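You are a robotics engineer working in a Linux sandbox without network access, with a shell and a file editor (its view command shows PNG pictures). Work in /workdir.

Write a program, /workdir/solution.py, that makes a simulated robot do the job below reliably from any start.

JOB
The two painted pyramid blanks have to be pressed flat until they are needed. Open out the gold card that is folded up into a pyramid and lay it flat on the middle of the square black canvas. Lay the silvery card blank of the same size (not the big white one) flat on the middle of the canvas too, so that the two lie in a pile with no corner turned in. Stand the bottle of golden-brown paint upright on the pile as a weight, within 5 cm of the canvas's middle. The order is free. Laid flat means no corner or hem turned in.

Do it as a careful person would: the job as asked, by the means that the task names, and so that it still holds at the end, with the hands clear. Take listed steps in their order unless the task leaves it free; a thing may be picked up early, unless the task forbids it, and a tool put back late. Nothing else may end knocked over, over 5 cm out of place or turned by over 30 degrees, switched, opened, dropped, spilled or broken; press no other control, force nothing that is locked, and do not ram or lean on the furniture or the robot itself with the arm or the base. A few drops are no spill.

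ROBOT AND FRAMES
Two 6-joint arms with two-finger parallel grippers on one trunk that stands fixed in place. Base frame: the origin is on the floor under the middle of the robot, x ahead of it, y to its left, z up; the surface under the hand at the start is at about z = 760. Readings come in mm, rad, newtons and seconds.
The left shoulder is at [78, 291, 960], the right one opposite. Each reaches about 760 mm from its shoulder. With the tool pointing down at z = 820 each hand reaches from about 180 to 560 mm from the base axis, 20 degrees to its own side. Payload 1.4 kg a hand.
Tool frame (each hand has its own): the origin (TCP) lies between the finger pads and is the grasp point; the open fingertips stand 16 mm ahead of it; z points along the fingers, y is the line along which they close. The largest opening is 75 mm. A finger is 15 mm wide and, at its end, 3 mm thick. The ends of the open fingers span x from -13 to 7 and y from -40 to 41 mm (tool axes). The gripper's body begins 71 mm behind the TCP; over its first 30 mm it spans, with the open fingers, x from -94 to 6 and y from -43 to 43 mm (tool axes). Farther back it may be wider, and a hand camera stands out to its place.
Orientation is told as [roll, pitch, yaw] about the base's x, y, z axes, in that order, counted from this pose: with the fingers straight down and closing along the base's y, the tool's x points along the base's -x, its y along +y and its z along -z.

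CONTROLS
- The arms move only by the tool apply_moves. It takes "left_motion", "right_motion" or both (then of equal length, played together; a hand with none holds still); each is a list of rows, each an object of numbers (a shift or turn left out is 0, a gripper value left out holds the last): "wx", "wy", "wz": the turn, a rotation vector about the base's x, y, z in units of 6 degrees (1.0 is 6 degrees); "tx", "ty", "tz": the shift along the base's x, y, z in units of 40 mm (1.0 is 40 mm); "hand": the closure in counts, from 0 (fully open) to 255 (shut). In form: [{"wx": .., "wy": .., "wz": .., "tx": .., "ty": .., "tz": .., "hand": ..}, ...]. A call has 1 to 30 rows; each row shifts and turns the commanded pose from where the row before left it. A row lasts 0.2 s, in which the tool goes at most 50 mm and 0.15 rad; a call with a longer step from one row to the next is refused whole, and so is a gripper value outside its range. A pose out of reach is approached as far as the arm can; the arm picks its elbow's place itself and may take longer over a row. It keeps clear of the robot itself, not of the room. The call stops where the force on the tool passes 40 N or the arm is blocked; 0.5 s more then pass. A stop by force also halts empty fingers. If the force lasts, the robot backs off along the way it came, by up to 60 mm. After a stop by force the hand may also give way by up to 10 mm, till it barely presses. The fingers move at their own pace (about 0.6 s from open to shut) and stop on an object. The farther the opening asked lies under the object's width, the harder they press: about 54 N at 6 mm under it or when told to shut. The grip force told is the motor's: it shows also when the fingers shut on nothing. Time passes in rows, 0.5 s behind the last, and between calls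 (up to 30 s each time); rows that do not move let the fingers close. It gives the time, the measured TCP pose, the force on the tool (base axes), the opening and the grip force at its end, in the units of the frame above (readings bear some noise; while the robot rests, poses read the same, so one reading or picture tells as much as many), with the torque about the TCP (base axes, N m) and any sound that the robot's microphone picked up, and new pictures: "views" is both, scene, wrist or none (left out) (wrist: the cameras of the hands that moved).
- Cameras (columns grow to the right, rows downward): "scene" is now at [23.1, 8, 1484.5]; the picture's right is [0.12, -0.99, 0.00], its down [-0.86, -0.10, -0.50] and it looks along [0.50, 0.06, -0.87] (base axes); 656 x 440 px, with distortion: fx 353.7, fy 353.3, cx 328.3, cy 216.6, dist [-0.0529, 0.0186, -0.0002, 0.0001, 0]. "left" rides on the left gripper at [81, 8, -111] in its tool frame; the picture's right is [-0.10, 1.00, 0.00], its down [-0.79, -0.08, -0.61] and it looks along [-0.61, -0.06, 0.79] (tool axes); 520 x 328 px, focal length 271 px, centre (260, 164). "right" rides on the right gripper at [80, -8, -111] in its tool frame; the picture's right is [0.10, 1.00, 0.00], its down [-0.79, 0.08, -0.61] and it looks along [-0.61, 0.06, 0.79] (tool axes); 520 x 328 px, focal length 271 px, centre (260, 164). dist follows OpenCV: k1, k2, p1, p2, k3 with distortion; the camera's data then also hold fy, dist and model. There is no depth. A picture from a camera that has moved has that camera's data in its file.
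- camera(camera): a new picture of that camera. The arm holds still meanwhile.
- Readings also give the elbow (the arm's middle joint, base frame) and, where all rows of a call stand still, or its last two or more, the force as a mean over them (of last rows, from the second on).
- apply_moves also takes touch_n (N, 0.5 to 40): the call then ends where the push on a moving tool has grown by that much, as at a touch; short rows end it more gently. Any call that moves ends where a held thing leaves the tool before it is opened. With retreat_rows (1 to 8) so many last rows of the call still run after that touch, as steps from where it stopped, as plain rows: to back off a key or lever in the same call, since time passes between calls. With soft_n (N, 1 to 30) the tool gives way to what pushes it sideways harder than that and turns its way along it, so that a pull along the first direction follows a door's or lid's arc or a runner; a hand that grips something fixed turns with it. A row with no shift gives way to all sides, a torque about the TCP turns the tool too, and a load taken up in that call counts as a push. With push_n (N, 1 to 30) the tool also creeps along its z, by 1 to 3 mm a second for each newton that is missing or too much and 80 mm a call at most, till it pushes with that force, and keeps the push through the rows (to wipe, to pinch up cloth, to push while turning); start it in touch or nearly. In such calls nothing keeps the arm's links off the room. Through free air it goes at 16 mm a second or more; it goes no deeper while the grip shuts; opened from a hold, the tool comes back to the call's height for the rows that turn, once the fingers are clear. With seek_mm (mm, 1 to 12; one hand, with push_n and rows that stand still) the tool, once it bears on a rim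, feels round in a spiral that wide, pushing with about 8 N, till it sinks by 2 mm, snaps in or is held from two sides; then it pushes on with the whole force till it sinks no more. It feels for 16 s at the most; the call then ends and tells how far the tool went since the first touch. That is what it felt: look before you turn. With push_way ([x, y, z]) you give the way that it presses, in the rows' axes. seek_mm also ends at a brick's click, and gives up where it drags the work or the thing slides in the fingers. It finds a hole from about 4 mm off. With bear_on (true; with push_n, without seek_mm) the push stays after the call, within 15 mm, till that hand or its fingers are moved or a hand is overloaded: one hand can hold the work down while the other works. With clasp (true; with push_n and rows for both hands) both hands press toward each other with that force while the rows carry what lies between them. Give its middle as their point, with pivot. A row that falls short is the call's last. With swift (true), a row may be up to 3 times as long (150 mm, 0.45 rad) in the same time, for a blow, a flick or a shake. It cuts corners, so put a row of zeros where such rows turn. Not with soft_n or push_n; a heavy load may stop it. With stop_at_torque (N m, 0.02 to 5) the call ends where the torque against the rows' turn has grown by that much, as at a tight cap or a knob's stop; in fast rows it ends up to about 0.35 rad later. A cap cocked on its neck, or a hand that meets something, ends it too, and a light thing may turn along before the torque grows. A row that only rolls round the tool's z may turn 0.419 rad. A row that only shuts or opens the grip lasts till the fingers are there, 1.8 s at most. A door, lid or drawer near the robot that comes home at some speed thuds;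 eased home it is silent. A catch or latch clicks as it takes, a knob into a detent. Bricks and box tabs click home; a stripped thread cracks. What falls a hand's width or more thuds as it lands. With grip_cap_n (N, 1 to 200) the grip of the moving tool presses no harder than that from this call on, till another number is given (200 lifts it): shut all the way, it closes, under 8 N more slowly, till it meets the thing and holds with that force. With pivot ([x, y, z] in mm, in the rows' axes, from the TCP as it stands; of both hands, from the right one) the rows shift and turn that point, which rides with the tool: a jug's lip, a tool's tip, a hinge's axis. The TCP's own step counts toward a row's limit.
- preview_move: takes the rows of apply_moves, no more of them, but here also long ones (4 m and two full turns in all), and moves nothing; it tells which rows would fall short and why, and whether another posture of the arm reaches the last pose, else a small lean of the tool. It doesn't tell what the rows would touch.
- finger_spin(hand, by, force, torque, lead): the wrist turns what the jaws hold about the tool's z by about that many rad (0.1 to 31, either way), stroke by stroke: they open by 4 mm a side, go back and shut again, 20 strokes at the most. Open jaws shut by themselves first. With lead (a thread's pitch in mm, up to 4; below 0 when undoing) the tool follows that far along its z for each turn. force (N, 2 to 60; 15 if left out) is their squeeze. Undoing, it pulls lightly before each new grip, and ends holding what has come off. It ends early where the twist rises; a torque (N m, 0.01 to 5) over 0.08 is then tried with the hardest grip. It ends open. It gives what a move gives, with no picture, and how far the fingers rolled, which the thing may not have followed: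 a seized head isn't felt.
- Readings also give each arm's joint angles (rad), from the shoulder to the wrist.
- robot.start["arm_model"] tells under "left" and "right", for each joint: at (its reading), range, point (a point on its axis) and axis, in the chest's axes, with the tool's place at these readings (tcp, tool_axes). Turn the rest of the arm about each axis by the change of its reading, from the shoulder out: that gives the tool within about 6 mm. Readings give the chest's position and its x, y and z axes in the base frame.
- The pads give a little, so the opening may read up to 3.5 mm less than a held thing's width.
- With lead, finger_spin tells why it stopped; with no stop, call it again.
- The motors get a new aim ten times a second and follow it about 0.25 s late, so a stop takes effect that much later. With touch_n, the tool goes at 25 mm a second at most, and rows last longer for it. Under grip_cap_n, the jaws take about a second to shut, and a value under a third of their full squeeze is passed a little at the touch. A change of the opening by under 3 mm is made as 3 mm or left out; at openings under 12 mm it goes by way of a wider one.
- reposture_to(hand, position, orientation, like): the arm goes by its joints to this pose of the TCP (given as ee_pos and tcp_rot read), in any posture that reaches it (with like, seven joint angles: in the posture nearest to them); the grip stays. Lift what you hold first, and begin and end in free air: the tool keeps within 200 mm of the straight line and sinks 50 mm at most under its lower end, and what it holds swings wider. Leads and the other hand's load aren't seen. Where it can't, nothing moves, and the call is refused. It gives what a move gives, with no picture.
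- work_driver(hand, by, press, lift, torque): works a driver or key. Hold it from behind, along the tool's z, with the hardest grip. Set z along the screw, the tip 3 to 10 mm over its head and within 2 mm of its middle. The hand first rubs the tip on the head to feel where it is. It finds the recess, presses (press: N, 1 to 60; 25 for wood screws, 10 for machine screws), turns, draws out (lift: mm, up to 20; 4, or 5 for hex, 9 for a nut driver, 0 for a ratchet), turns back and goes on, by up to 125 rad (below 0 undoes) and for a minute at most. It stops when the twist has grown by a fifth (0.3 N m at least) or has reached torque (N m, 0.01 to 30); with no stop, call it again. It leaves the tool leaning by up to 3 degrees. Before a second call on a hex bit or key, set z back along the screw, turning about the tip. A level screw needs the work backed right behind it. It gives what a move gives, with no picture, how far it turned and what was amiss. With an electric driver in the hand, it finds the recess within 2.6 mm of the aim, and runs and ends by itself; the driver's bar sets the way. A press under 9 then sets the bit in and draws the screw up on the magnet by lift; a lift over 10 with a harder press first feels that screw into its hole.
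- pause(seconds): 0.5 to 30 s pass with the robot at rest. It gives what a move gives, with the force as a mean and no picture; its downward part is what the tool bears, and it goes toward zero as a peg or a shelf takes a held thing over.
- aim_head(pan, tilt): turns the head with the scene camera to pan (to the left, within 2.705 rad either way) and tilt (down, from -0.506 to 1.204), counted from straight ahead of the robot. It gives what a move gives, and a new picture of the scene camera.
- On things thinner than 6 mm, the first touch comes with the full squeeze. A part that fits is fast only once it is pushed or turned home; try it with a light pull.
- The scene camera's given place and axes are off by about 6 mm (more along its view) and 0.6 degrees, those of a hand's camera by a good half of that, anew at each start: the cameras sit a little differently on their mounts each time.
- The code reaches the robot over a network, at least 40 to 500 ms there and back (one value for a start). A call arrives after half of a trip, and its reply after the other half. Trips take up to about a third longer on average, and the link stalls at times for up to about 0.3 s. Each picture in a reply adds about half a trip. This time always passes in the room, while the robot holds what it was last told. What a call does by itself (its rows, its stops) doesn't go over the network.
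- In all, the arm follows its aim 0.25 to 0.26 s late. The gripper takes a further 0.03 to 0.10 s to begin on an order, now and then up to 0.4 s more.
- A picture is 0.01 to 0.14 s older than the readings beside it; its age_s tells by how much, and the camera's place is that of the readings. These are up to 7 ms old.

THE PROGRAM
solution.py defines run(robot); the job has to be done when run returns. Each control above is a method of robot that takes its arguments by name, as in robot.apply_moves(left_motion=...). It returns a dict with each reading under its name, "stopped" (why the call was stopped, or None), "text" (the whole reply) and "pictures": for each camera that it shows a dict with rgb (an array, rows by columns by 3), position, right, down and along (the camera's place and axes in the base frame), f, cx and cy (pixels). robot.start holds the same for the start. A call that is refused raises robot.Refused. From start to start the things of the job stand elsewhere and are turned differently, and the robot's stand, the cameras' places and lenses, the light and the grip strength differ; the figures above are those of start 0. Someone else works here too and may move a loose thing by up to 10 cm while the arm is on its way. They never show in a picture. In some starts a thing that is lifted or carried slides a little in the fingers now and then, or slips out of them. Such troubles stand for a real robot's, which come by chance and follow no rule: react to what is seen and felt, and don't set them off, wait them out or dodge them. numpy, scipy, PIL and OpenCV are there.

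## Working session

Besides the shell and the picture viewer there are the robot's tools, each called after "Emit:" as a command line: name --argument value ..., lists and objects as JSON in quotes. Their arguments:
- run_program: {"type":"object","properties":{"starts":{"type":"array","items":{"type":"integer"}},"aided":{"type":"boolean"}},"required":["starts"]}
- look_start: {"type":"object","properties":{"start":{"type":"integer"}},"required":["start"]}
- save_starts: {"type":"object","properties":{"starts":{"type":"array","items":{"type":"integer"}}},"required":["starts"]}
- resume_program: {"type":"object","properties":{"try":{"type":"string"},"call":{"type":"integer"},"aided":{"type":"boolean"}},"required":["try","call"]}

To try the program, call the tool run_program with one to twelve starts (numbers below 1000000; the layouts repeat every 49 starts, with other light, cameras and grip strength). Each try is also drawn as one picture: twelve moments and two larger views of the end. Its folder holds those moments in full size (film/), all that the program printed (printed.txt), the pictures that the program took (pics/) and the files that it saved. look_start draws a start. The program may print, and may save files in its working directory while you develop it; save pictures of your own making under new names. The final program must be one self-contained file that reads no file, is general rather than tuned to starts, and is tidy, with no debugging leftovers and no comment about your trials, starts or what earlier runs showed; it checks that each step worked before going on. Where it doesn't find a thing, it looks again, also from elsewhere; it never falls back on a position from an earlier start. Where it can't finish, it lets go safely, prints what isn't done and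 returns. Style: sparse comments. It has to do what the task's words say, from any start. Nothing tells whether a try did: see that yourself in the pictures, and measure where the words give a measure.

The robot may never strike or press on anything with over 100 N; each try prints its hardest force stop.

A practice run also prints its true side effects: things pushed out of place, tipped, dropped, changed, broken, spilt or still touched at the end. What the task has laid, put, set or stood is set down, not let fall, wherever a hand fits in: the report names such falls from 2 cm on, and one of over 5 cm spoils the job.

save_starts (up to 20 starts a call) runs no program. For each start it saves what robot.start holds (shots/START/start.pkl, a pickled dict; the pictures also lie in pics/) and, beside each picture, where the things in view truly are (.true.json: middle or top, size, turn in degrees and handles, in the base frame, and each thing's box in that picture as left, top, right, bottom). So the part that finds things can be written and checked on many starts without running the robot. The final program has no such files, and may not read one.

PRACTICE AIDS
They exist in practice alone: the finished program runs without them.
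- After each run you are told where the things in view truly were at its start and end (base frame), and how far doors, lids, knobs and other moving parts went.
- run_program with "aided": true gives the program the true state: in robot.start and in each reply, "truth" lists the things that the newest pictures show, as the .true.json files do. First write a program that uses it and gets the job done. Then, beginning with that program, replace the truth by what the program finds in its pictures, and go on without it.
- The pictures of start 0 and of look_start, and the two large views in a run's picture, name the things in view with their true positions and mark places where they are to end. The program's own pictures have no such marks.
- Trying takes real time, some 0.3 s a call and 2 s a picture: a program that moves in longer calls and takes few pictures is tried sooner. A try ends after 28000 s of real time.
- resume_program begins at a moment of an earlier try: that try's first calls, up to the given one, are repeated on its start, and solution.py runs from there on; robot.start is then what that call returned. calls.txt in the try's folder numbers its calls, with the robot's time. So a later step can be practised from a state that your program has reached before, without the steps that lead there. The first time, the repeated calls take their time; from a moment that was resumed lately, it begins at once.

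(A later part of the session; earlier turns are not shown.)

```bash
cd /workdir && ls && wc -l src/*.py solution.py
```

```text
__pycache__
build.py
dev.py
exp1.py
lib0.py
pics
runs
shots
solution.py
src
src_v1
src_v2
src_v3
src_v4
src_v5
src_v6
start0
tools
view
   212 src/a_motion.py
    98 src/b_view.py
   294 src/c_find.py
   184 src/d_plan.py
   520 src/e_job.py
    60 src/z_dev.py
  1369 solution.py
  2737 total
```

```bash
cd /workdir && cat src/a_motion.py src/b_view.py
```

```text
from collections import namedtuple
from functools import cached_property
from itertools import cycle, product

import cv2
import numpy as np
from scipy.optimize import least_squares  #dev
from scipy.spatial.transform import Rotation

UP = np.array([0.0, 0.0, 1.0])
TOOL_DOWN = np.diag([-1.0, 1.0, -1.0])
JOINTS = [0, 1, 3, 4, 5, 6]
FRICTION_LAG = np.array([4, 15, 8, 6, 6, 5]) / 1000
SHUT = 255


class Trouble(Exception):
    """A step cannot be done."""


def rot(vector):
    return Rotation.from_rotvec(vector).as_matrix()


def rotvec(matrix):
    return Rotation.from_matrix(matrix).as_rotvec()


def rot_z(degrees):
    return rot(np.multiply.outer(np.radians(degrees), UP))


def heading(degrees):
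    return rot_z(degrees)[:, 0]


def azimuth(vector):
    return np.degrees(np.arctan2(vector[1], vector[0]))


def wrap(degrees, period=360.0):
    return (degrees + period / 2) % period - period / 2


def at_height(point, z):
    return np.array([point[0], point[1], z], float)


def flat_distance(a, b):
    return float(np.hypot(a[0] - b[0], a[1] - b[1]))


def capped(vector, length):
    return vector * length / max(np.linalg.norm(vector), length)


def tool(az, tilt, roll=0.0):
    """Fingers leaning by tilt towards az; roll +90 puts the camera on their left."""
    return rot_z(az) @ rot([0, -np.radians(tilt), 0]) @ TOOL_DOWN @ rot_z(roll)


def counts(opening):
    return int(round(SHUT * (1 - opening / 75)))


class Arm:
    """One arm's kinematics, and the pose that it was last told."""

    def __init__(self, start, side):
        model = start["arm_model"][side]
        origin, axes = np.array(start["chest position"]), np.array(start["chest axes"])
        self.side = side
        self.zero = np.array(model["at"])[JOINTS]
        self.limits = np.array(model["range"])[JOINTS]
        self.points = np.array(model["point"])[JOINTS] @ axes + origin
        self.axes = np.array(model["axis"])[JOINTS] @ axes
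        self.axes /= np.linalg.norm(self.axes, axis=1)[:, None]
        self.tcp = np.array(model["tcp"]) @ axes + origin
        self.frame = Rotation.from_matrix((np.array(model["tool_axes"]) @ axes).T).as_matrix()
        self.sync(start)

    def chain(self, q):
        turns = rot(self.axes * (np.asarray(q) - self.zero)[:, None])
        R, shift, points, axes = np.eye(3), np.zeros(3), [], []
        for point, axis, turn in zip(self.points, self.axes, turns):
            points.append(R @ point + shift)
            axes.append(R @ axis)
            shift = shift + R @ (point - turn @ point)
            R = R @ turn
        return R @ self.tcp + shift, R @ self.frame, np.array(points), np.array(axes)

    def pose(self, q=None):
        return self.chain(self.q if q is None else q)[:2]

    def track(self, p, R, q, margin=0.04):
        """Joint angles for the pose, found from q on, and what they miss it by."""
        for _ in range(40):
            now, frame, points, axes = self.chain(q)
            error = np.r_[p - now, 200 * rotvec(R @ frame.T)]
            if np.linalg.norm(error) < 0.1:
                break
            jac = np.r_[np.cross(axes, now - points).T, 200 * axes.T]
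            step = np.linalg.solve(jac.T @ jac + 50 * np.eye(6), jac.T @ error)
            step *= min(1, 0.5 / max(abs(step).max(), 1e-9))
            before, q = q, np.clip(q + step, self.limits[:, 0] + margin, self.limits[:, 1] - margin)
            if abs(q - before).max() < 1e-4:
                break
        return q, np.linalg.norm(error)

    def solve(self, p, R):
        """Joint angles for the pose, or None."""
        swing = -np.radians(self.bearing(p - 150 * R[:, 2]))
        for roll in (0.0, 1.5, -1.5):
            q, miss = self.track(p, R, np.array([swing, 0.6, 1.5, 0.5, 1.57, roll]))
            if miss < 1:
                return q
        return None

    def bearing(self, point):
        return azimuth(point - self.points[0])

    def points_over(self, point, z):
        """Points over this one at a height of at least z, each nearer to the shoulder."""
        return [at_height(point - back * heading(self.bearing(point)), max(point[2], z)) for back in (0, 25, 50)]

    def measured(self, reply):
        angles = Rotation.from_euler("xyz", reply[self.side + "_tcp_rot"])
        return np.array(reply[self.side + "_ee_pos"]), angles.as_matrix() @ TOOL_DOWN

    def sync(self, reply):
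        self.told = self.measured(reply)
        self.q = self.track(*self.told, np.array(reply[self.side + "_joint angles"])[JOINTS], 0)[0]
        self.lead = np.zeros(6)

    def line(self, p, R=None, step=30.0, q=None):
        """Joint angles along a straight move, or None where it leaves the reach."""
        q = self.q if q is None else q
        p0, R0 = self.pose(q)
        turn = np.zeros(3) if R is None else rotvec(R @ R0.T)
        count = int(max(np.linalg.norm(p - p0) / step, np.linalg.norm(turn) / min(0.1, step / 200))) + 1
        path = []
        for share in np.arange(1, count + 1) / count:
            q, miss = self.track(p0 + share * (p - p0), rot(share * turn) @ R0, q)
            if miss > 2:
                return None
            path.append(q)
        return path

    def swing(self, goal, q=None):
        """Joint angles along a move by the joints."""
        q = self.q if q is None else q
        fine = [q + s * (goal - q) for s in np.linspace(0, 1, 13)]
        poses = [self.pose(each) for each in fine]
        rows = max(max(np.linalg.norm(b[0] - a[0]) / 36, np.linalg.norm(rotvec(b[1] @ a[1].T)) / 0.11)
                   for a, b in zip(poses, poses[1:]))
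        count = int(12 * rows) + 1
        return [q + (i + 1) / count * (goal - q) for i in range(count)]

    def row(self, q):
        """The next row, leading each joint by the lag that its friction causes."""
        self.lead = np.clip(self.lead + 4 * (q - self.q), -FRICTION_LAG, FRICTION_LAG)
        self.q = q
        p, R = self.pose(q + self.lead)
        shift, turn = capped(p - self.told[0], 49), capped(rotvec(R @ self.told[1].T), 0.147)
        self.told = self.told[0] + shift, rot(turn) @ self.told[1]
        values = np.r_[shift / 40, np.degrees(turn) / 6]
        return dict(zip(("tx", "ty", "tz", "wx", "wy", "wz"), map(float, values)))


class Body:
    """Plays joint paths on the robot and keeps its latest reply."""

    def __init__(self, robot):
        self.robot, self.reply = robot, robot.start
        self.left, self.right = Arm(robot.start, "left"), Arm(robot.start, "right")

    def play(self, paths, hand=None, rest=0, views=None, **options):
        """True if the paths were played to their ends."""
        if any(path is None for path in paths.values()):
            raise Trouble("a pose is out of reach")
        length = max(map(len, paths.values())) + rest
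        for first in range(0, length, 30):
            call = dict(options)
            for arm, path in paths.items():
                rows = [arm.row(path[min(i, len(path) - 1)]) for i in range(first, min(first + 30, length))]
                if hand is not None:
                    rows[0]["hand"] = hand
                call[arm.side + "_motion"] = rows
            if views and first + 30 >= length:
                call["views"] = views
            try:
                self.reply = self.robot.apply_moves(**call)
                stopped = self.reply["stopped"] or "out of reach" in self.reply["text"]
            except self.robot.Refused:
                stopped = True
            if stopped:
                self.left.sync(self.reply)
                self.right.sync(self.reply)
                return False
        return True

    def slide(self, arm, p, R=None, step=30.0, **options):
        return self.play({arm: arm.line(p, R, step)}, **options)

    def shift(self, arm, by, step=30.0, **options):
        return self.slide(arm, arm.pose()[0] + by, None, step, **options)

    def grip(self, arm, hand, rest=3, **options):
        return self.play({arm: [arm.q]}, hand, rest, **options)

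    def opening(self, arm):
        return self.reply[arm.side + "_opening"]
from a_motion import *


class View:
    """A picture with its camera."""

    def __init__(self, picture, shift=(0, 0, 0)):
        self.rgb = picture["rgb"].astype(np.float32)
        self.origin = np.array(picture["position"], float) + shift
        self.axes = np.array([picture["right"], picture["down"], picture["along"]], float)
        self.focal = np.array([picture["f"], picture.get("fy", picture["f"])])
        self.centre = np.array([picture["cx"], picture["cy"]]) - 0.5
        self.k1, self.k2 = picture.get("dist", (0, 0))[:2]

    def bulge(self, xy):
        r2 = np.minimum((xy ** 2).sum(-1, keepdims=True), 2)
        return 1 + r2 * (self.k1 + r2 * self.k2)

    def project(self, points):
        local = (points - self.origin) @ self.axes.T
        xy = local[..., :2] / np.maximum(local[..., 2:], 1)
        return xy * self.bulge(xy) * self.focal + self.centre

    def ray(self, pixels):
        seen = xy = (np.asarray(pixels, float) - self.centre) / self.focal
        for _ in range(5):
            xy = seen / self.bulge(xy)
        return xy @ self.axes[:2] + self.axes[2]

    def hit(self, pixels, z):
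        ray = self.ray(pixels)
        return self.origin + ray * (z - self.origin[2]) / ray[..., 2:]

    def mask(self, *shapes, margin=1):
        """1 where the convex faces of the shapes show, else 0."""
        mask = np.zeros(self.rgb.shape[:2], np.float32)
        for faces in shapes:
            for face in np.int32(self.project(faces).round()).reshape(-1, faces.shape[-2], 2):
                cv2.fillConvexPoly(mask, face, 1)
        return cv2.dilate(mask, np.ones((2 * margin + 1,) * 2))

    def channel(self, weights, blur=0.7):
        return cv2.GaussianBlur(self.rgb @ np.float32(weights), (0, 0), blur)


RED, GREEN, BLUE = np.eye(3)


def sample(image, pixels):
    flat = np.float32(pixels).reshape(-1, 2)
    padded = np.resize(flat, (-(-len(flat) // 1024), 1024, 2))
    values = cv2.remap(image, padded, None, cv2.INTER_LINEAR, borderMode=cv2.BORDER_REPLICATE)
    return values.reshape(-1, *image.shape[2:])[:len(flat)].reshape(pixels.shape[:-1] + image.shape[2:])


def grid(*axes):
    return np.stack(np.meshgrid(*axes, indexing="ij"), -1).reshape(-1, len(axes))


def find_corner(view, corner, diagonal):
    """Pixel of a light card's square corner near where it is expected, or None."""
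    light = view.channel(GREEN)
    pixel = view.project(corner)
    edges = [view.project(corner + 50 * heading(diagonal + turn)) - pixel for turn in (45, -45)]
    angles = [np.arctan2(e[1], e[0]) for e in edges]
    inward = np.sign(np.sin(angles[1] - angles[0]))
    steps = np.linspace(4, 44, 11)[:, None]
    for reach, pitch, gap, fan in ((75, 2.5, 2.5, 13), (3, 0.5, 1.2, 41)):
        spots = pixel + grid(*[np.arange(-reach, reach + pitch, pitch)] * 2)
        scores = []
        for angle, side in zip(angles, (inward, -inward)):
            turned = angle + np.linspace(-0.3, 0.3, fan)
            along = np.stack([np.cos(turned), np.sin(turned)], -1)[:, None]
            across = side * gap * along[..., ::-1] * [-1, 1]
            points = spots[:, None, None] + steps * along
            step = sample(light, points + across) - sample(light, points - across)
            scores.append(np.tanh(step / 70).mean(-1).max(-1))
        best = np.argmax(scores[0] + scores[1])
        pixel = spots[best]
    return pixel if min(scores[0][best], scores[1][best]) > 0.2 else None


def find_fingertip(view, tip, knuckle):
    """Pixel of the dark fingertip near where it is expected, or None."""
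    red = view.channel(RED)
    (u, v), root = np.round(view.project(tip)).astype(int), np.round(view.project(knuckle)).astype(int)
    left, top = u - 40, v - 22
    window = red[top:root[1] + 10, left:u + 30]
    dark, ground = np.percentile(window[-20:], 15), np.percentile(window[:10], 20)
    if ground < dark + 50:
        return None
    _, labels = cv2.connectedComponents(np.uint8(window < 0.6 * dark + 0.4 * ground))
    finger = np.bincount(labels[-20:].ravel(), minlength=2)[1:].argmax() + 1
    rows, columns = np.nonzero(labels == finger)
    if len(rows) < 100:
        return None
    pixel = np.array([left + columns[rows <= rows.min() + 3].mean(), top + rows.min()])
    return pixel if np.linalg.norm(pixel - (u, v)) < 20 else None
```

```bash
cd /workdir && cat src/c_find.py
```

```text
from b_view import *

TABLE_Z = 760.0
CANVAS_Z = 776.0
CANVAS_HALF = 135.0
CARD_HALF = 108.0
APEX_OFFSET = 16.0
CREASE = CARD_HALF * np.sqrt(2)
PYRAMID_HEIGHT, OPEN_HEIGHT, FLAT_HEIGHT = 88.0, 62.0, 20.0
BOTTLE_RADIUS = 32.0
BOTTLE = ((32, 0, 32, 50), (32, 50, 29, 62), (29, 62, 19, 73), (18.5, 80, 18.5, 99))
CAP_Z = 91.0
STAND_FRONT, STAND_TOP = 170.0, 870.0
STAND = grid((0, STAND_FRONT), (-390, 390), [STAND_TOP])[[0, 1, 3, 2]]
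TABLE_AREA = grid(np.arange(200, 900, 6.0), np.arange(-520, 520, 6.0))
MATCH = []  #dev


def spokes(poses, degrees, radius, z):
    """Points round each pose's (x, y) at the given angles."""
    turn = np.radians(degrees)
    x, y = poses[:, :1] + radius * np.cos(turn), poses[:, 1:2] + radius * np.sin(turn)
    return np.stack(np.broadcast_arrays(x, y, z), -1)


def blank_shape(poses, base):
    """A blank's three faces; a pose is x, y, the way to its notch and the height of its apex."""
    height = np.clip(poses[:, 3:], 0, PYRAMID_HEIGHT)
    radius = np.sqrt(CREASE ** 2 - height ** 2)
    spread = 2 * np.degrees(np.arcsin(CARD_HALF / radius))
    corners = spokes(poses, poses[:, 2:3] + 180 + spread * [-1.5, -0.5, 0.5, 1.5], radius, base)
    apex = np.c_[poses[:, :2], base + height][:, None].repeat(3, 1)
    return np.stack([apex, corners[:, :3], corners[:, 1:]], 2)


def on_blank(pose, points):
    """How far inside a blank's outline the points lie; negative outside."""
    faces = blank_shape(pose[None], 0.0)[0, ..., :2]
    outline = np.float32(np.r_[faces[0, :2], faces[:, 2]])
    return np.array([cv2.pointPolygonTest(outline, (x, y), True) for x, y in points[:, :2].tolist()])


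def canvas_shape(poses):
    rim = poses[:, 2:3] + [45, 135, 225, 315]
    return np.stack([spokes(poses, rim, CANVAS_HALF * np.sqrt(2), z) for z in (TABLE_Z, CANVAS_Z)], 1)


def bottle_shape(poses, eye):
    """Outlines of the bottle's round parts (radius and height of foot and top) as the eye sees them."""
    way = poses - eye
    away, distance = np.degrees(np.arctan2(way[:, 1:2], way[:, :1])), np.hypot(way[:, :1], way[:, 1:2])
    faces, shares = [], np.linspace(-1, 1, 8)
    for wide, low, narrow, high in BOTTLE:
        lean = (-(way[:, 2:] + low) * (wide - narrow) / (high - low) - wide) / distance
        edge = np.degrees(np.arccos(np.clip(lean, -0.7, 0.7)))
        far, near = away + edge * shares, away + 180 - (180 - edge) * shares
        top = spokes(poses, np.where(way[:, 2:] + high < 0, far, near), narrow, poses[:, 2:] + high)
        foot = spokes(poses, np.where(way[:, 2:] + low < 0, near, far), wide, poses[:, 2:] + low)
        faces.append(np.concatenate([top, foot[:, ::-1]], 1))
    return np.stack(faces, 1)


def sides(faces):
    """Sides of convex pixel polygons, with their outward normals and lengths."""
    along = np.roll(faces, -1, 2) - faces
    length = np.linalg.norm(along, axis=-1, keepdims=True) + 1e-6
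    normal = along[..., ::-1] * np.float32([1, -1]) / length
    return along, normal * np.sign((normal * faces * length).sum((2, 3), keepdims=True)), length


def covered(pixels, faces):
    normal = sides(faces)[1]
    depth = normal.reshape(len(faces), -1, 2) @ pixels.swapaxes(1, 2) - (normal * faces).sum(-1).reshape(len(faces), -1, 1)
    return (depth.reshape(*faces.shape[:3], -1) < 0).all(2).any(1)


def outline_match(view, image, faces, gap, hidden=None):
    """How clearly some layer of the image is lighter inside the shapes' outlines than outside, from -1 to 1."""
    faces = np.float32(view.project(faces))
    along, normal, length = (part[:, :, :, None] for part in sides(faces))
    count = max(2, int((16 if gap > 2 else 32) / faces.shape[2]))
    points = faces[:, :, :, None] + along * np.float32(np.arange(count) + 0.5)[:, None] / count
    inner, outer = ((points + way * gap * normal).reshape(len(faces), -1, 2) for way in (-1, 1))
    weight = length.repeat(count, 3).reshape(len(faces), -1) * ~covered(outer, faces)
    whole = weight.sum(1)
    weight = weight * (abs(outer / view.centre - 1).max(-1) < 0.98)
    if hidden is not None:
        weight = weight * (1 - np.maximum(sample(hidden, outer), sample(hidden, inner)))
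    step = np.tanh(np.atleast_3d(sample(image, inner) - sample(image, outer)).max(-1))
    return ((step * weight).sum(1) + 0.3 * (whole - weight.sum(1))) / whole


def best_fit(match, poses, jitter, least=-np.inf, gaps=(6, 5, 4, 3, 2.5, 2, 1.5, 1.5)):
    """Refines the most promising poses; gives the best, or None if it matches too little."""
    random = np.random.default_rng(0)
    for i, gap in enumerate(gaps):
        scores = np.concatenate([match(part, gap) for part in np.array_split(poses, len(poses) // 1000 + 1)])
        order = np.argsort(-scores)
        kept = poses[order[:max(10, 200 >> i)]]
        trials = kept.repeat(1000 // len(kept), 0)
        poses = np.r_[kept, trials + random.normal(size=trials.shape) * jitter * 0.68 ** i]
    MATCH.append(scores.max())  #dev
    return kept[0] if scores.max() > least else None


def scatter(view, likely, z, near, reach, count, *ranges):
    """Random poses whose middles show where the picture is likely, within reach of near if that is given."""
    spots = TABLE_AREA if near is None else near[:2] + grid(*[np.linspace(-reach, reach, 31)] * 2)
    good = sample(np.float32(likely), view.project(np.c_[spots, np.full(len(spots), z)])) > 0.5
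    spots = spots[good] if good.any() else spots
    random = np.random.default_rng(1)
    return np.column_stack([spots[random.integers(len(spots), size=count)]]
                           + [random.uniform(low, high, count) for low, high in ranges])


def find_canvas(view, last=None):
    """The canvas's x, y and turn, or None."""
    red, green = view.channel(RED), view.channel(GREEN)
    black = -np.clip(np.maximum((red - 80) / 30, (red - green - 15) / 20), 0, 2.5)
    hidden = np.maximum(view.mask(STAND), (green > 110) & (green > 0.8 * red))

    def match(poses, gap):
        moved = 0 if last is None else np.linalg.norm(poses[:, :2] - last[:2], axis=1)
        return outline_match(view, black, canvas_shape(poses), gap, hidden) - np.minimum(moved / 1500, 0.05)

    poses = scatter(view, cv2.dilate(black, np.ones((91, 91))) > -0.5, CANVAS_Z, None, 0, 30000, (0, 90))
    return best_fit(match, np.r_[poses, around(last, (8, 8, 3))], (6, 6, 3), 0.42)


def around(pose, spread, count=3000):
    """Random poses near one that is known, if any is."""
    return np.empty((0, len(spread))) if pose is None else np.random.default_rng(5).normal(pose, spread, (count, len(spread)))


def find_gold(view, base, hidden, last=None):
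    """The gold blank's pose, or None."""
    gold = np.minimum(view.channel(GREEN - BLUE, 1.0), np.maximum(view.channel(GREEN - 0.6 * RED, 1.0), 0)) / 18
    image = gold + np.clip((view.channel(GREEN) - 110) / 120, 0, 0.4)

    def match(poses, gap):
        closed_again = last is not None and last[3] < OPEN_HEIGHT and poses[:, 3] > OPEN_HEIGHT
        return outline_match(view, image, blank_shape(poses, base), gap, hidden) - 0.15 * closed_again

    poses = scatter(view, cv2.dilate(gold, np.ones((9, 9))) > 0.5, base + 40, None, 0, 30000, (0, 360), (0, 100))
    pose = best_fit(match, np.r_[poses, around(last, (20, 20, 8, 25))], (6, 6, 4, 6), 0.4)
    return pose if pose is None else np.r_[pose[:3], np.clip(pose[3], 0, PYRAMID_HEIGHT)]


def seam_darkness(view, pose, az, base):
    """How much darker than both its sides the pyramid's ridge towards az is."""
    shares = np.linspace(0.5, 0.9, 12)[:, None, None]
    ridge = at_height(pose, base + pose[3]) + shares * (125 * heading(az) - pose[3] * UP)
    light = sample(view.channel(GREEN), view.project(ridge + np.linspace(-21, 21, 15)[:, None] * heading(az + 90)))
    return np.median(np.minimum(light[:, :4].max(1), light[:, -4:].max(1)) - light[:, 4:-4].min(1))


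def find_silver(view, base, hidden, gold, last=None):
    """The silver blank's pose, or None; where its notch is covered, it is taken to point as it last did."""
    light, hidden = view.channel(GREEN) / 50, np.maximum(hidden, view.mask(blank_shape(gold[None], base)))

    def match(poses, gap):
        score = outline_match(view, light, blank_shape(poses, base), gap, hidden)
        if last is not None:
            score += np.interp(np.linalg.norm(poses[:, :2] - last[:2], axis=1), (15, 200), (0.1, 0.04))
            score -= np.interp(abs(wrap(poses[:, 2] - last[2])), (30, 70), (0, 0.06))
        return score

    poses = scatter(view, view.channel(GREEN - 0.6 * RED) > 0, base, gold, 170, 35000, (0, 360), (0, 0))
    return best_fit(match, np.r_[poses, around(last, (15, 15, 6, 0))], (6, 6, 3, 0), 0.45)


def bottleness(view):
    """The bottle is darker than the cards and dishes, and less red than the table."""
    return np.dstack([view.channel(-RED), view.channel(GREEN - RED)]) / 50


def find_bottle(view, base, near=None):
    """The middle of the foot of the upright bottle with a black cap and golden-brown paint, or None."""
    image, colours = bottleness(view), cv2.GaussianBlur(view.rgb, (0, 0), 1.2)

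    def match(poses, gap):
        cap, paint = (sample(colours, view.project(poses + z * UP)) for z in (92, 48))
        flaws = np.clip(cap[:, 0] / 60 - 1, 0, 1) + np.clip(4 * paint[:, 2] / (paint[:, 1] + 5) - 2.8, 0, 1)
        return outline_match(view, image, bottle_shape(poses, view.origin), gap) - flaws / 2

    poses = scatter(view, view.channel(RED) < 80, base + 92, near, 40, 15000, (base, base))
    return best_fit(match, poses, (4, 4, 0), 0.6, (4, 3, 2.5, 2, 1.5, 1.5))


def moved(faces, pivot, moves):
    """The faces under each move: a shift, and a turn in degrees about the pivot."""
    turned = (faces - pivot).reshape(-1, 3) @ rot(np.radians(moves[:, 3:])).swapaxes(1, 2)
    return (turned + pivot + moves[:, None, :3]).reshape(-1, *faces.shape)


def cards_shift(view, faces, pivot, fingers):
    """How far a point of the cards shows from where it is expected in a hand's picture, or None."""
    image, hidden, spread = view.channel(GREEN) / 50, view.mask(fingers), np.array([20, 20, 10, 3, 3, 4])

    def match(moves, gap):
        return outline_match(view, image, moved(faces, pivot, moves), gap, hidden) - 0.05 * ((moves / spread) ** 2).mean(1)

    move = best_fit(match, around(0, spread, 15000), (6, 6, 5, 2, 2, 2), 0.33, (14, 11, 8, 6, 5, 4, 3, 2.5, 2))
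    return None if move is None else move[:3]


def cap_shift(view, foot, doubt):
    """How far the bottle's cap shows from where it is expected in a hand's picture, or None."""
    black, paint = -np.log(view.channel(RED) + 15) / 0.7, bottleness(view)
    faces, spread = bottle_shape(foot[None], view.origin)[0], np.array([doubt, doubt, doubt, 3, 3, 1])

    def match(moves, gap):
        bottle = moved(faces, foot + CAP_Z * UP, moves)
        both = outline_match(view, black, bottle[:, -1:], gap) + outline_match(view, paint, bottle, gap)
        return both / 2 - 0.02 * ((moves / spread) ** 2).mean(1)

    move = best_fit(match, around(0, spread, 6000), (4, 4, 4, 2, 2, 1), 0.45, (10, 7, 5, 4, 3, 2, 1.5, 1.5))
    return None if move is None else move[:3]


class Scene:
    """What a picture of the head's camera shows; a thing that is not found is None."""

    def __init__(self, picture, last=None):
        self.view = view = View(picture)
        self.canvas, self.bottle = find_canvas(view, last and last.canvas), find_bottle(view, TABLE_Z)
        self.gold = self.silver = None
        if self.canvas is None:
            return
        self.middle, self.base = at_height(self.canvas, CANVAS_Z), TABLE_Z + 3
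        if self.bottle is not None and self.surface(self.bottle) > TABLE_Z:
            self.bottle = find_bottle(view, CANVAS_Z + 2, self.bottle)
        hidden = view.mask(STAND, *([] if self.bottle is None else bottle_shape(self.bottle[None], view.origin)), margin=2)
        self.gold = find_gold(view, self.base, hidden, last and last.gold)
        if self.gold is not None and self.surface(self.gold) > TABLE_Z:
            self.base = CANVAS_Z + 3
            self.gold = find_gold(view, self.base, hidden, self.gold)
        if self.gold is not None:
            self.silver = find_silver(view, self.base, hidden, self.gold, last and last.silver)
        if self.silver is not None and self.gold[3] > PYRAMID_HEIGHT - 3:
            self.gold[2] = self.seam(last)

    def seam(self, last):
        """The way to the open ridge of the closed pyramid, whose outline does not tell it."""
        ridges = self.gold[2] + np.array([0, 120, 240])
        if last is None:
            facing = azimuth(self.view.origin[:2] - self.gold[:2])
            return max(ridges, key=lambda az: seam_darkness(self.view, self.gold, az, self.base) - abs(wrap(az - facing)) / 8)
        return min(ridges, key=lambda az: abs(wrap(az - self.silver[2] - last.gold[2] + last.silver[2])))

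    def miss(self, blank):
        """The way from a blank's middle, which lies between its apex and its centre of area, to the canvas's."""
        return at_height(self.middle - at_height(blank, 0) + APEX_OFFSET * heading(blank[2]), 0)

    def pile(self):
        return blank_shape(np.array([self.gold, self.silver]), self.base).reshape(6, 3, 3)

    def missing(self):
        things = {"canvas": self.canvas, "gold card": self.gold, "silver card": self.silver, "bottle": self.bottle}
        return [name for name, pose in things.items() if pose is None]

    def on_canvas(self, points):
        """How far inside the canvas's rim the points lie; negative outside."""
        local = (points[..., :2] - self.canvas[:2]) @ rot_z(self.canvas[2])[:2, :2]
        return CANVAS_HALF - abs(local).max(-1)

    def surface(self, point):
        return CANVAS_Z if self.on_canvas(point) > 0 else TABLE_Z

    def on_silver(self, x, y):
        """A point of the silver blank, with x towards its notch."""
        point = at_height(self.silver, 0) + rot_z(self.silver[2]) @ [x, y, 0]
        return at_height(point, self.surface(point) + 1)

    def on_gold(self, az, radius):
        """A point of the gold blank; az counts from its notch."""
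        height = self.gold[3] * max(1 - radius / CARD_HALF, 0)
        return at_height(self.gold, self.base + height) + radius * heading(self.gold[2] + az)

    @cached_property
    def free_map(self):
        view = self.view
        busy = np.zeros(view.rgb.shape[:2], np.uint8)
        for weights in (GREEN, RED / 2):
            busy |= cv2.morphologyEx(view.channel(weights, 1.0), cv2.MORPH_GRADIENT, np.ones((3, 3))) > 22
        busy = busy * (1 - view.mask(canvas_shape(self.canvas[None]), bottle_shape(self.bottle[None], view.origin),
                                     self.pile(), margin=5))
        spots = grid(np.arange(0, 1100, 5.0), np.arange(-800, 800, 5.0), [TABLE_Z]).reshape(220, 320, 3)
        taken = (sample(busy, view.project(spots)) > 0.5) & (spots[..., 0] > 250)
        return 5 * cv2.distanceTransform(np.uint8(~taken), cv2.DIST_L2, 5)

    def free_space(self, points):
        """Distance over the table to the nearest thing that is no part of the job."""
        return sample(self.free_map, (points[..., 1::-1] + [800, 0]) / 5)
```

```bash
cd /workdir && cat src/d_plan.py src/z_dev.py build.py
```

```text
from c_find import *

HAND_BALLS = np.array([[0, 0, 0], [-15, 0, -35], [-44, 0, -86], [-44, 0, -130], [88, 0, -120], [35, 0, -115],
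                       [-44, 0, -166]], float)
HAND_RADII = np.array([14, 28, 62, 40, 26, 20, 42, 46], float)
BOTTLE_BALLS = np.array([[0, 0, 30, 36], [0, 0, 78, 26]], float)
CLUTTER_TOP = TABLE_Z + 100
CARRY_TILT = 55.0
CARRY_Z = TABLE_Z + 42
CROSSING_LIFT = 22.0
BITE = 20.0
Stance = namedtuple("Stance", "spot R places dislike")
COST = []  #dev


def hand_balls(arm, p, R):
    """Middles of balls that enclose the hand, its camera and the motor that stands out from the wrist."""
    balls = p[..., None, :] + HAND_BALLS @ R.swapaxes(-1, -2)
    wrist = balls[..., -1, :]
    out = np.cross(R[..., 2], np.cross(UP, wrist - arm.points[0]))
    motor = wrist + 75 * out / np.linalg.norm(out, axis=-1, keepdims=True)
    return np.concatenate([balls, motor[..., None, :]], -2)


def beside_or_above(aside, balls, top):
    return (np.hypot(np.maximum(aside, 0), np.maximum(balls[..., 2] - top, 0)) - HAND_RADII).min(-1)


def hand_gaps(scene, balls):
    """A hand's distances from the robot's stand, the bottle and the other things."""
    to_bottle = np.linalg.norm(balls[..., :2] - scene.bottle[:2], axis=-1) - BOTTLE_RADIUS
    return (beside_or_above(balls[..., 0] - STAND_FRONT, balls, STAND_TOP),
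            beside_or_above(to_bottle, balls, scene.bottle[2] + 100),
            beside_or_above(scene.free_space(balls), balls, CLUTTER_TOP))


def shortfall(gaps, wanted):
    return np.maximum(wanted - gaps, 0)


def hand_obstacle(arm, p, R):
    """Balls (x, y, z, radius) round a hand at one or several places."""
    balls = hand_balls(arm, p, R).reshape(-1, 3)
    return np.c_[balls, np.resize(HAND_RADII, len(balls))]


def bottle_obstacle(feet):
    return (np.insert(feet.reshape(-1, 1, 3), 3, 0, 2) + BOTTLE_BALLS).reshape(-1, 4)


def best_apart(spots, merits):
    """Indices of a few of the best spots that lie well apart."""
    chosen = []
    for index in np.argsort(-merits):
        if merits[index] > merits.max() - 40 and all(flat_distance(spots[index], spots[i]) > 22 for i in chosen):
            chosen.append(index)
    return chosen[:6]


def choose_stance(scene, arm, stances, *obstacles):
    """The clearest and best liked of the stances in which the hand reaches all its places."""
    others = np.concatenate(obstacles)

    def cost(stance):
        balls = hand_balls(arm, stance.places, stance.R)
        stand, _, clutter = (gaps.min() for gaps in hand_gaps(scene, balls))
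        apart = (np.linalg.norm(balls[:, :, None] - others[:, :3], axis=-1) - others[:, 3]).min((0, 2)) - HAND_RADII
        return stance.dislike + 5 * shortfall(stand, 25) + shortfall(clutter, 10) / 2 + (shortfall(apart, 40) ** 2).sum() / 20

    for stance in sorted(stances, key=cost):
        q = arm.solve(stance.places[0], stance.R)
        if q is not None and all(arm.line(place, q=q) for place in stance.places[1:]):
            COST[:] = [cost(stance), stance.dislike]  #dev
            return stance
    raise Trouble("a place is out of reach")


def to_points(plane, z=0.0):
    return np.stack(np.broadcast_arrays(plane.real, plane.imag, z), -1)


def blank_rim():
    """Points round a blank and their outward normals, from the held corner, with its crease along the real axis."""
    corners = (np.array([-1 - 1j, 1 - 1j, 0, 1 + 1j, -1 + 1j]) + 1 + 1j) * CARD_HALF * np.exp(-0.25j * np.pi)
    edges = list(zip(corners, np.roll(corners, -1)))
    runs = [np.linspace(a, b, round(abs(b - a) / 21.7), endpoint=False) for a, b in edges]
    rim = np.concatenate(runs)
    normal = -1j * (np.roll(rim, -1) - np.roll(rim, 1))
    return rim, normal / abs(normal)


class Carry:
    """A way to draw the silver blank onto the canvas by a corner, so that no low edge runs against the canvas's side."""

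    SHARES = np.linspace(0, 1, 31)
    BLEND = np.maximum(1 - abs(5 * SHARES - np.arange(6)[:, None]), 0)
    RIM, NORMAL = blank_rim()

    def __init__(self, scene, arm, corner, crease, az):
        self.scene, self.arm, self.shoulder = scene, arm, complex(*arm.points[0][:2])
        self.start = complex(*(corner + CREASE * heading(crease))[:2])
        self.crease, self.az = crease, az
        riders = (blank_shape(scene.gold[None], 0.0)[0, :, 1:].reshape(-1, 3) - scene.on_silver(0, 0)) @ rot_z(crease)
        self.outline = np.r_[self.RIM, CREASE + riders[:, 0] + 1j * riders[:, 1]]
        plan = max(map(self.search, range(5)), key=lambda plan: self.merit(plan[None])[0])
        corners, turns = self.course(plan[None])
        self.turns = turns[0]
        self.grips = to_points(corners[0] + BITE * np.exp(1j * np.radians(az + self.turns)), CARRY_Z)
        self.grips[:, 2] += CROSSING_LIFT * self.lifts(corners[0], self.turns)
        self.bottle_gap = self.gaps(corners, turns)[1].min()
        balls, cards = self.sweep(corners, turns)
        self.swept = np.r_[balls.reshape(-1, 3), to_points(cards[..., ::4]).reshape(-1, 3)]
        self.merit(plan[None])  #dev

    def search(self, seed):
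        """A good plan: the blank's turn at five stages, and its middle's offsets from the straight way at four."""
        random = np.random.default_rng(seed)
        final = random.uniform(30, 135, (1000, 1)) - self.crease
        turns = final * np.linspace(0.2, 1, 5) ** random.uniform(0.5, 4, (1000, 1))
        turns[:, :4] += random.normal(size=(1000, 1)) * [15, 20, 20, 10]
        offsets = (random.normal(size=(1000, 2, 1)) * [35, 50, 50, 35]).reshape(1000, 8)
        plans = np.c_[turns, offsets]
        for _ in range(30):
            kept = plans[np.argsort(-self.merit(plans))[:30]]
            mixes = random.normal(size=(220, 30)) / np.sqrt(30)
            plans = np.r_[kept, kept[random.integers(8, size=220)] + mixes @ (kept - kept.mean(0))
                          + random.normal(size=(220, 13))]
        return kept[0]

    def course(self, plans):
        """The held corner's places and the blank's turns along each plan."""
        turns = plans[:, :5] @ self.BLEND[1:]
        goals = complex(*self.scene.canvas[:2]) + APEX_OFFSET * np.exp(1j * np.radians(self.crease - 45 + turns[:, -1:]))
        centres = self.start + self.SHARES * (goals - self.start) + (plans[:, 5:9] + 1j * plans[:, 9:]) @ self.BLEND[1:5]
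        return centres - CREASE * np.exp(1j * np.radians(self.crease + turns)), turns

    def lifts(self, corners, turns):
        """From 0 to 1: the corner is held high only while the edges beside it cross the canvas's rim."""
        edges = self.RIM[(abs(self.RIM) > 30) & (abs(np.angle(self.RIM)) > 0.78)]
        depth = self.scene.on_canvas(to_points(corners[:, None] + np.exp(1j * np.radians(self.crease + turns))[:, None] * edges))
        rising = np.interp(np.maximum.accumulate(depth.max(1)), (-42, -20), (0, 1))
        return np.minimum(rising, np.interp(self.SHARES, (0.8, 1), (1, 0)))

    def sweep(self, corners, turns):
        """Where the hand passes, with its coming and going, and where the cards' rims do."""
        picks = np.r_[0, 0:31:3, 30]
        along = np.r_[-25, np.full(11, BITE), BITE - 45]
        az = self.az + turns[:, picks]
        p = to_points(corners[:, picks] + along * np.exp(1j * np.radians(az)), CARRY_Z - 10)
        R = rot_z(az.ravel()).reshape(*az.shape, 3, 3) @ tool(0, CARRY_TILT, 90)
        ways = np.exp(1j * np.radians(self.crease + turns[:, ::2, None]))
        return hand_balls(self.arm, p, R), corners[:, ::2, None] + ways * self.outline

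    def gaps(self, corners, turns):
        """Distances from the stand, from the bottle, of the hand from other things and of the cards from them."""
        balls, cards = self.sweep(corners, turns)
        stand, bottle, clutter = (gaps.min(1) for gaps in hand_gaps(self.scene, balls))
        brushed = abs(cards - complex(*self.scene.bottle[:2])).min((1, 2)) - BOTTLE_RADIUS
        return stand, np.minimum(bottle, brushed), clutter, self.scene.free_space(to_points(cards)).min(2)

    def merit(self, plans):
        corners, turns = self.course(plans)
        ways = np.exp(1j * np.radians(self.crease + turns))[..., None]
        rim = corners[..., None] + ways * self.RIM
        depth = self.scene.on_canvas(to_points(rim))
        # A low edge rides up the canvas's side only if it meets it aslant, its lifted end first.
        leading = (np.diff(rim, axis=1) * np.conj(ways[:, 1:] * self.NORMAL)).real > 0
        crossings = sum((depth[:, 1:] > doubt) & (depth[:, :-1] <= doubt) for doubt in (0, -12))
        leading = leading | np.roll(leading, 1, -1) | np.roll(leading, -1, -1)
        climbing = crossings * leading * np.interp(abs(self.RIM), (55, 105), (0, 1))
        slant = (np.maximum(np.roll(depth, 1, -1), np.roll(depth, -1, -1)) - depth)[:, 1:] / 21.7
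        snag = 200 * (climbing * shortfall(slant, 0.5) ** 4).sum((1, 2))
        # The wrist's joints limit how far the fingers can point aside of the arm.
        reach = abs(corners - self.shoulder)
        aside = wrap(self.az + turns - np.degrees(np.angle(corners - self.shoulder)))
        strain = (shortfall(aside, np.interp(reach, (220, 300, 350), (32, 10, -20)))
                  + shortfall(np.interp(reach, (220, 300, 450, 620, 710), (125, 95, 70, 36, 5)), aside)).max(1)
        way = abs(np.diff(rim[..., ::8], axis=1)).mean(2).sum(1) / 20 + abs(np.diff(turns)).sum(1) / 15
        askew = abs(wrap(self.crease + turns[:, -1] - 35 - self.scene.canvas[2], 90)) / 10
        stand, bottle, clutter, beside = self.gaps(corners, turns)
        crowding = (2 * shortfall(stand, 15) + np.minimum(shortfall(bottle, 35) / 2, 8) + shortfall(clutter, 10) / 10
                    + (shortfall(beside, 30) ** 2).mean(1) / 3)
        self.report = dict(slant=round(100 * np.where(climbing > 0.5, slant, 1)[0].min()), strain=round(strain[0]), stand=round(stand[0]), clutter=round(clutter[0]), beside=round(beside[0].min()))  #dev
        return -(snag + 3 * strain + way + askew + crowding)
import pickle, copy, time
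np.set_printoptions(suppress=True, linewidth=200)
REC, TRUTH, LOG = [], {}, open('log.txt', 'w')
def TRACE(*w):
    print(*w, file=LOG, flush=True)
    if VERBOSE: print(*w)
def _truth():
    T, o = TRUTH, ''
    try:
        c = np.array(T['black canvas panel']['centre'][:2]); o += f"can {c} "
        for k, n in (('sil', 'top silver blank'), ('gold', 'folded gold pyramid')):
            t = T[n]; C = np.array(t['own_corners'], float)
            m = least_squares(lambda a: np.linalg.norm(C - a, axis=1) - 152.7, np.r_[C.mean(0)[:2], t['top_z'] + 1]).x
            o += f"{k} {(m[:2] - c).round()} c{np.linalg.norm(np.array(t['centre'][:2]) - c):.0f} az {azimuth(C[0] + C[1] - C[2] - C[3]):.0f} top {t['top_z'] - 760:.0f} open {t['lies_open']} "
        w = T.get('big white pyramid blank'); o += f"w {np.array(w['centre'][:2])} " if w else ''
        b = T['gold paint bottle']; o += f"bot {np.array(b['centre'][:2]) - c} z {b['foot_top_z'][0] - 760} tilt {b['tilt']}"
    except KeyError: pass
    return o.replace('. ', ' ').replace('.]', ']')
class Spy:
    def __init__(s, robot): s.robot, s.start, s.Refused, s.n = robot, robot.start, robot.Refused, 0
    def __getattr__(s, name):
        def call(**k):
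            r = getattr(s.robot, name)(**k); s.n += 1
            LAST.update(r)
            for t in r.get('truth') or []: TRUTH[t['name']] = t
            if r.get('stopped') or 'out of reach' in r['text']: TRACE('  STOP call', s.n, r.get('stopped'), [l[:200] for l in r['text'].split(chr(10)) if 'out of reach' in l])
            if r.get('pictures') and name != 'aim_head':
                import sys
                f = sys._getframe(1); names = []
                while f: names.append(f.f_code.co_name); f = f.f_back
                tag = next(n for n in names if n not in ('play', 'slide', 'shift', 'grip', 'travel', 'look'))
                P = {c: {a: (cv2.imencode('.png', v)[1] if a == 'rgb' else v) for a, v in p.items()} for c, p in r['pictures'].items()}
                REC.append((tag, P, copy.deepcopy(TRUTH), {a: v for a, v in LAST.items() if a not in ('pictures', 'truth', 'text')}))
                pickle.dump(REC, open('rec.pkl', 'wb'))
            SPY[0] = s.n
            return r
        return call
def PEEK(job):
    if not TRUTH: return ''
    job.robot.camera(camera='scene'); b = TRUTH['gold paint bottle']
    return f"z {b['foot_top_z'][0] - 760} tilt {b['tilt']} at {np.array(b['centre'][:2]) - TRUTH['black canvas panel']['centre'][:2]}"
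SPY, LAST = [0], {}
_look, _run = Job.look, run
def look(self):
    MATCH.clear(); s = _look(self); c = s.canvas if s.canvas is not None else np.zeros(3)
    f = lambda p: None if p is None else np.r_[p[:2] - c[:2], p[2:]].round().astype(int).tolist()
    TRACE(f'[{SPY[0]}] LOOK can', c.round(), 'sil', f(s.silver), 'gold', f(s.gold), 'bot', f(s.bottle), np.round(MATCH, 2))
    if TRUTH: TRACE('    TRUE', _truth())
    return s
Job.look = look
_print = print
def run(robot):
    global print
    def print(*w, **k):
        if not k and not VERBOSE: _print(*w, file=LOG, flush=True)
        _print(*w, **k)
    for t in robot.start.get('truth') or []: TRUTH[t['name']] = t
    _run(Spy(robot))
VERBOSE = False
CUT = None
import sys,glob,re
final='final' in sys.argv
parts=[]
for f in sorted(glob.glob('/workdir/src/[a-y]_*.py'))+([] if final else ['/workdir/src/z_dev.py']):
    L=[l for l in open(f).read().split('\n') if not re.match(r'from [a-z]_\w+ import \*',l) and not (final and l.endswith('#dev'))]
    parts.append('\n'.join(L).strip('\n'))
s=parts[0]
for p in parts[1:]: s+='\n\n\n'+p
open('/workdir/solution.py','w').write(s+'\n')
compile(s,'solution.py','exec')
```

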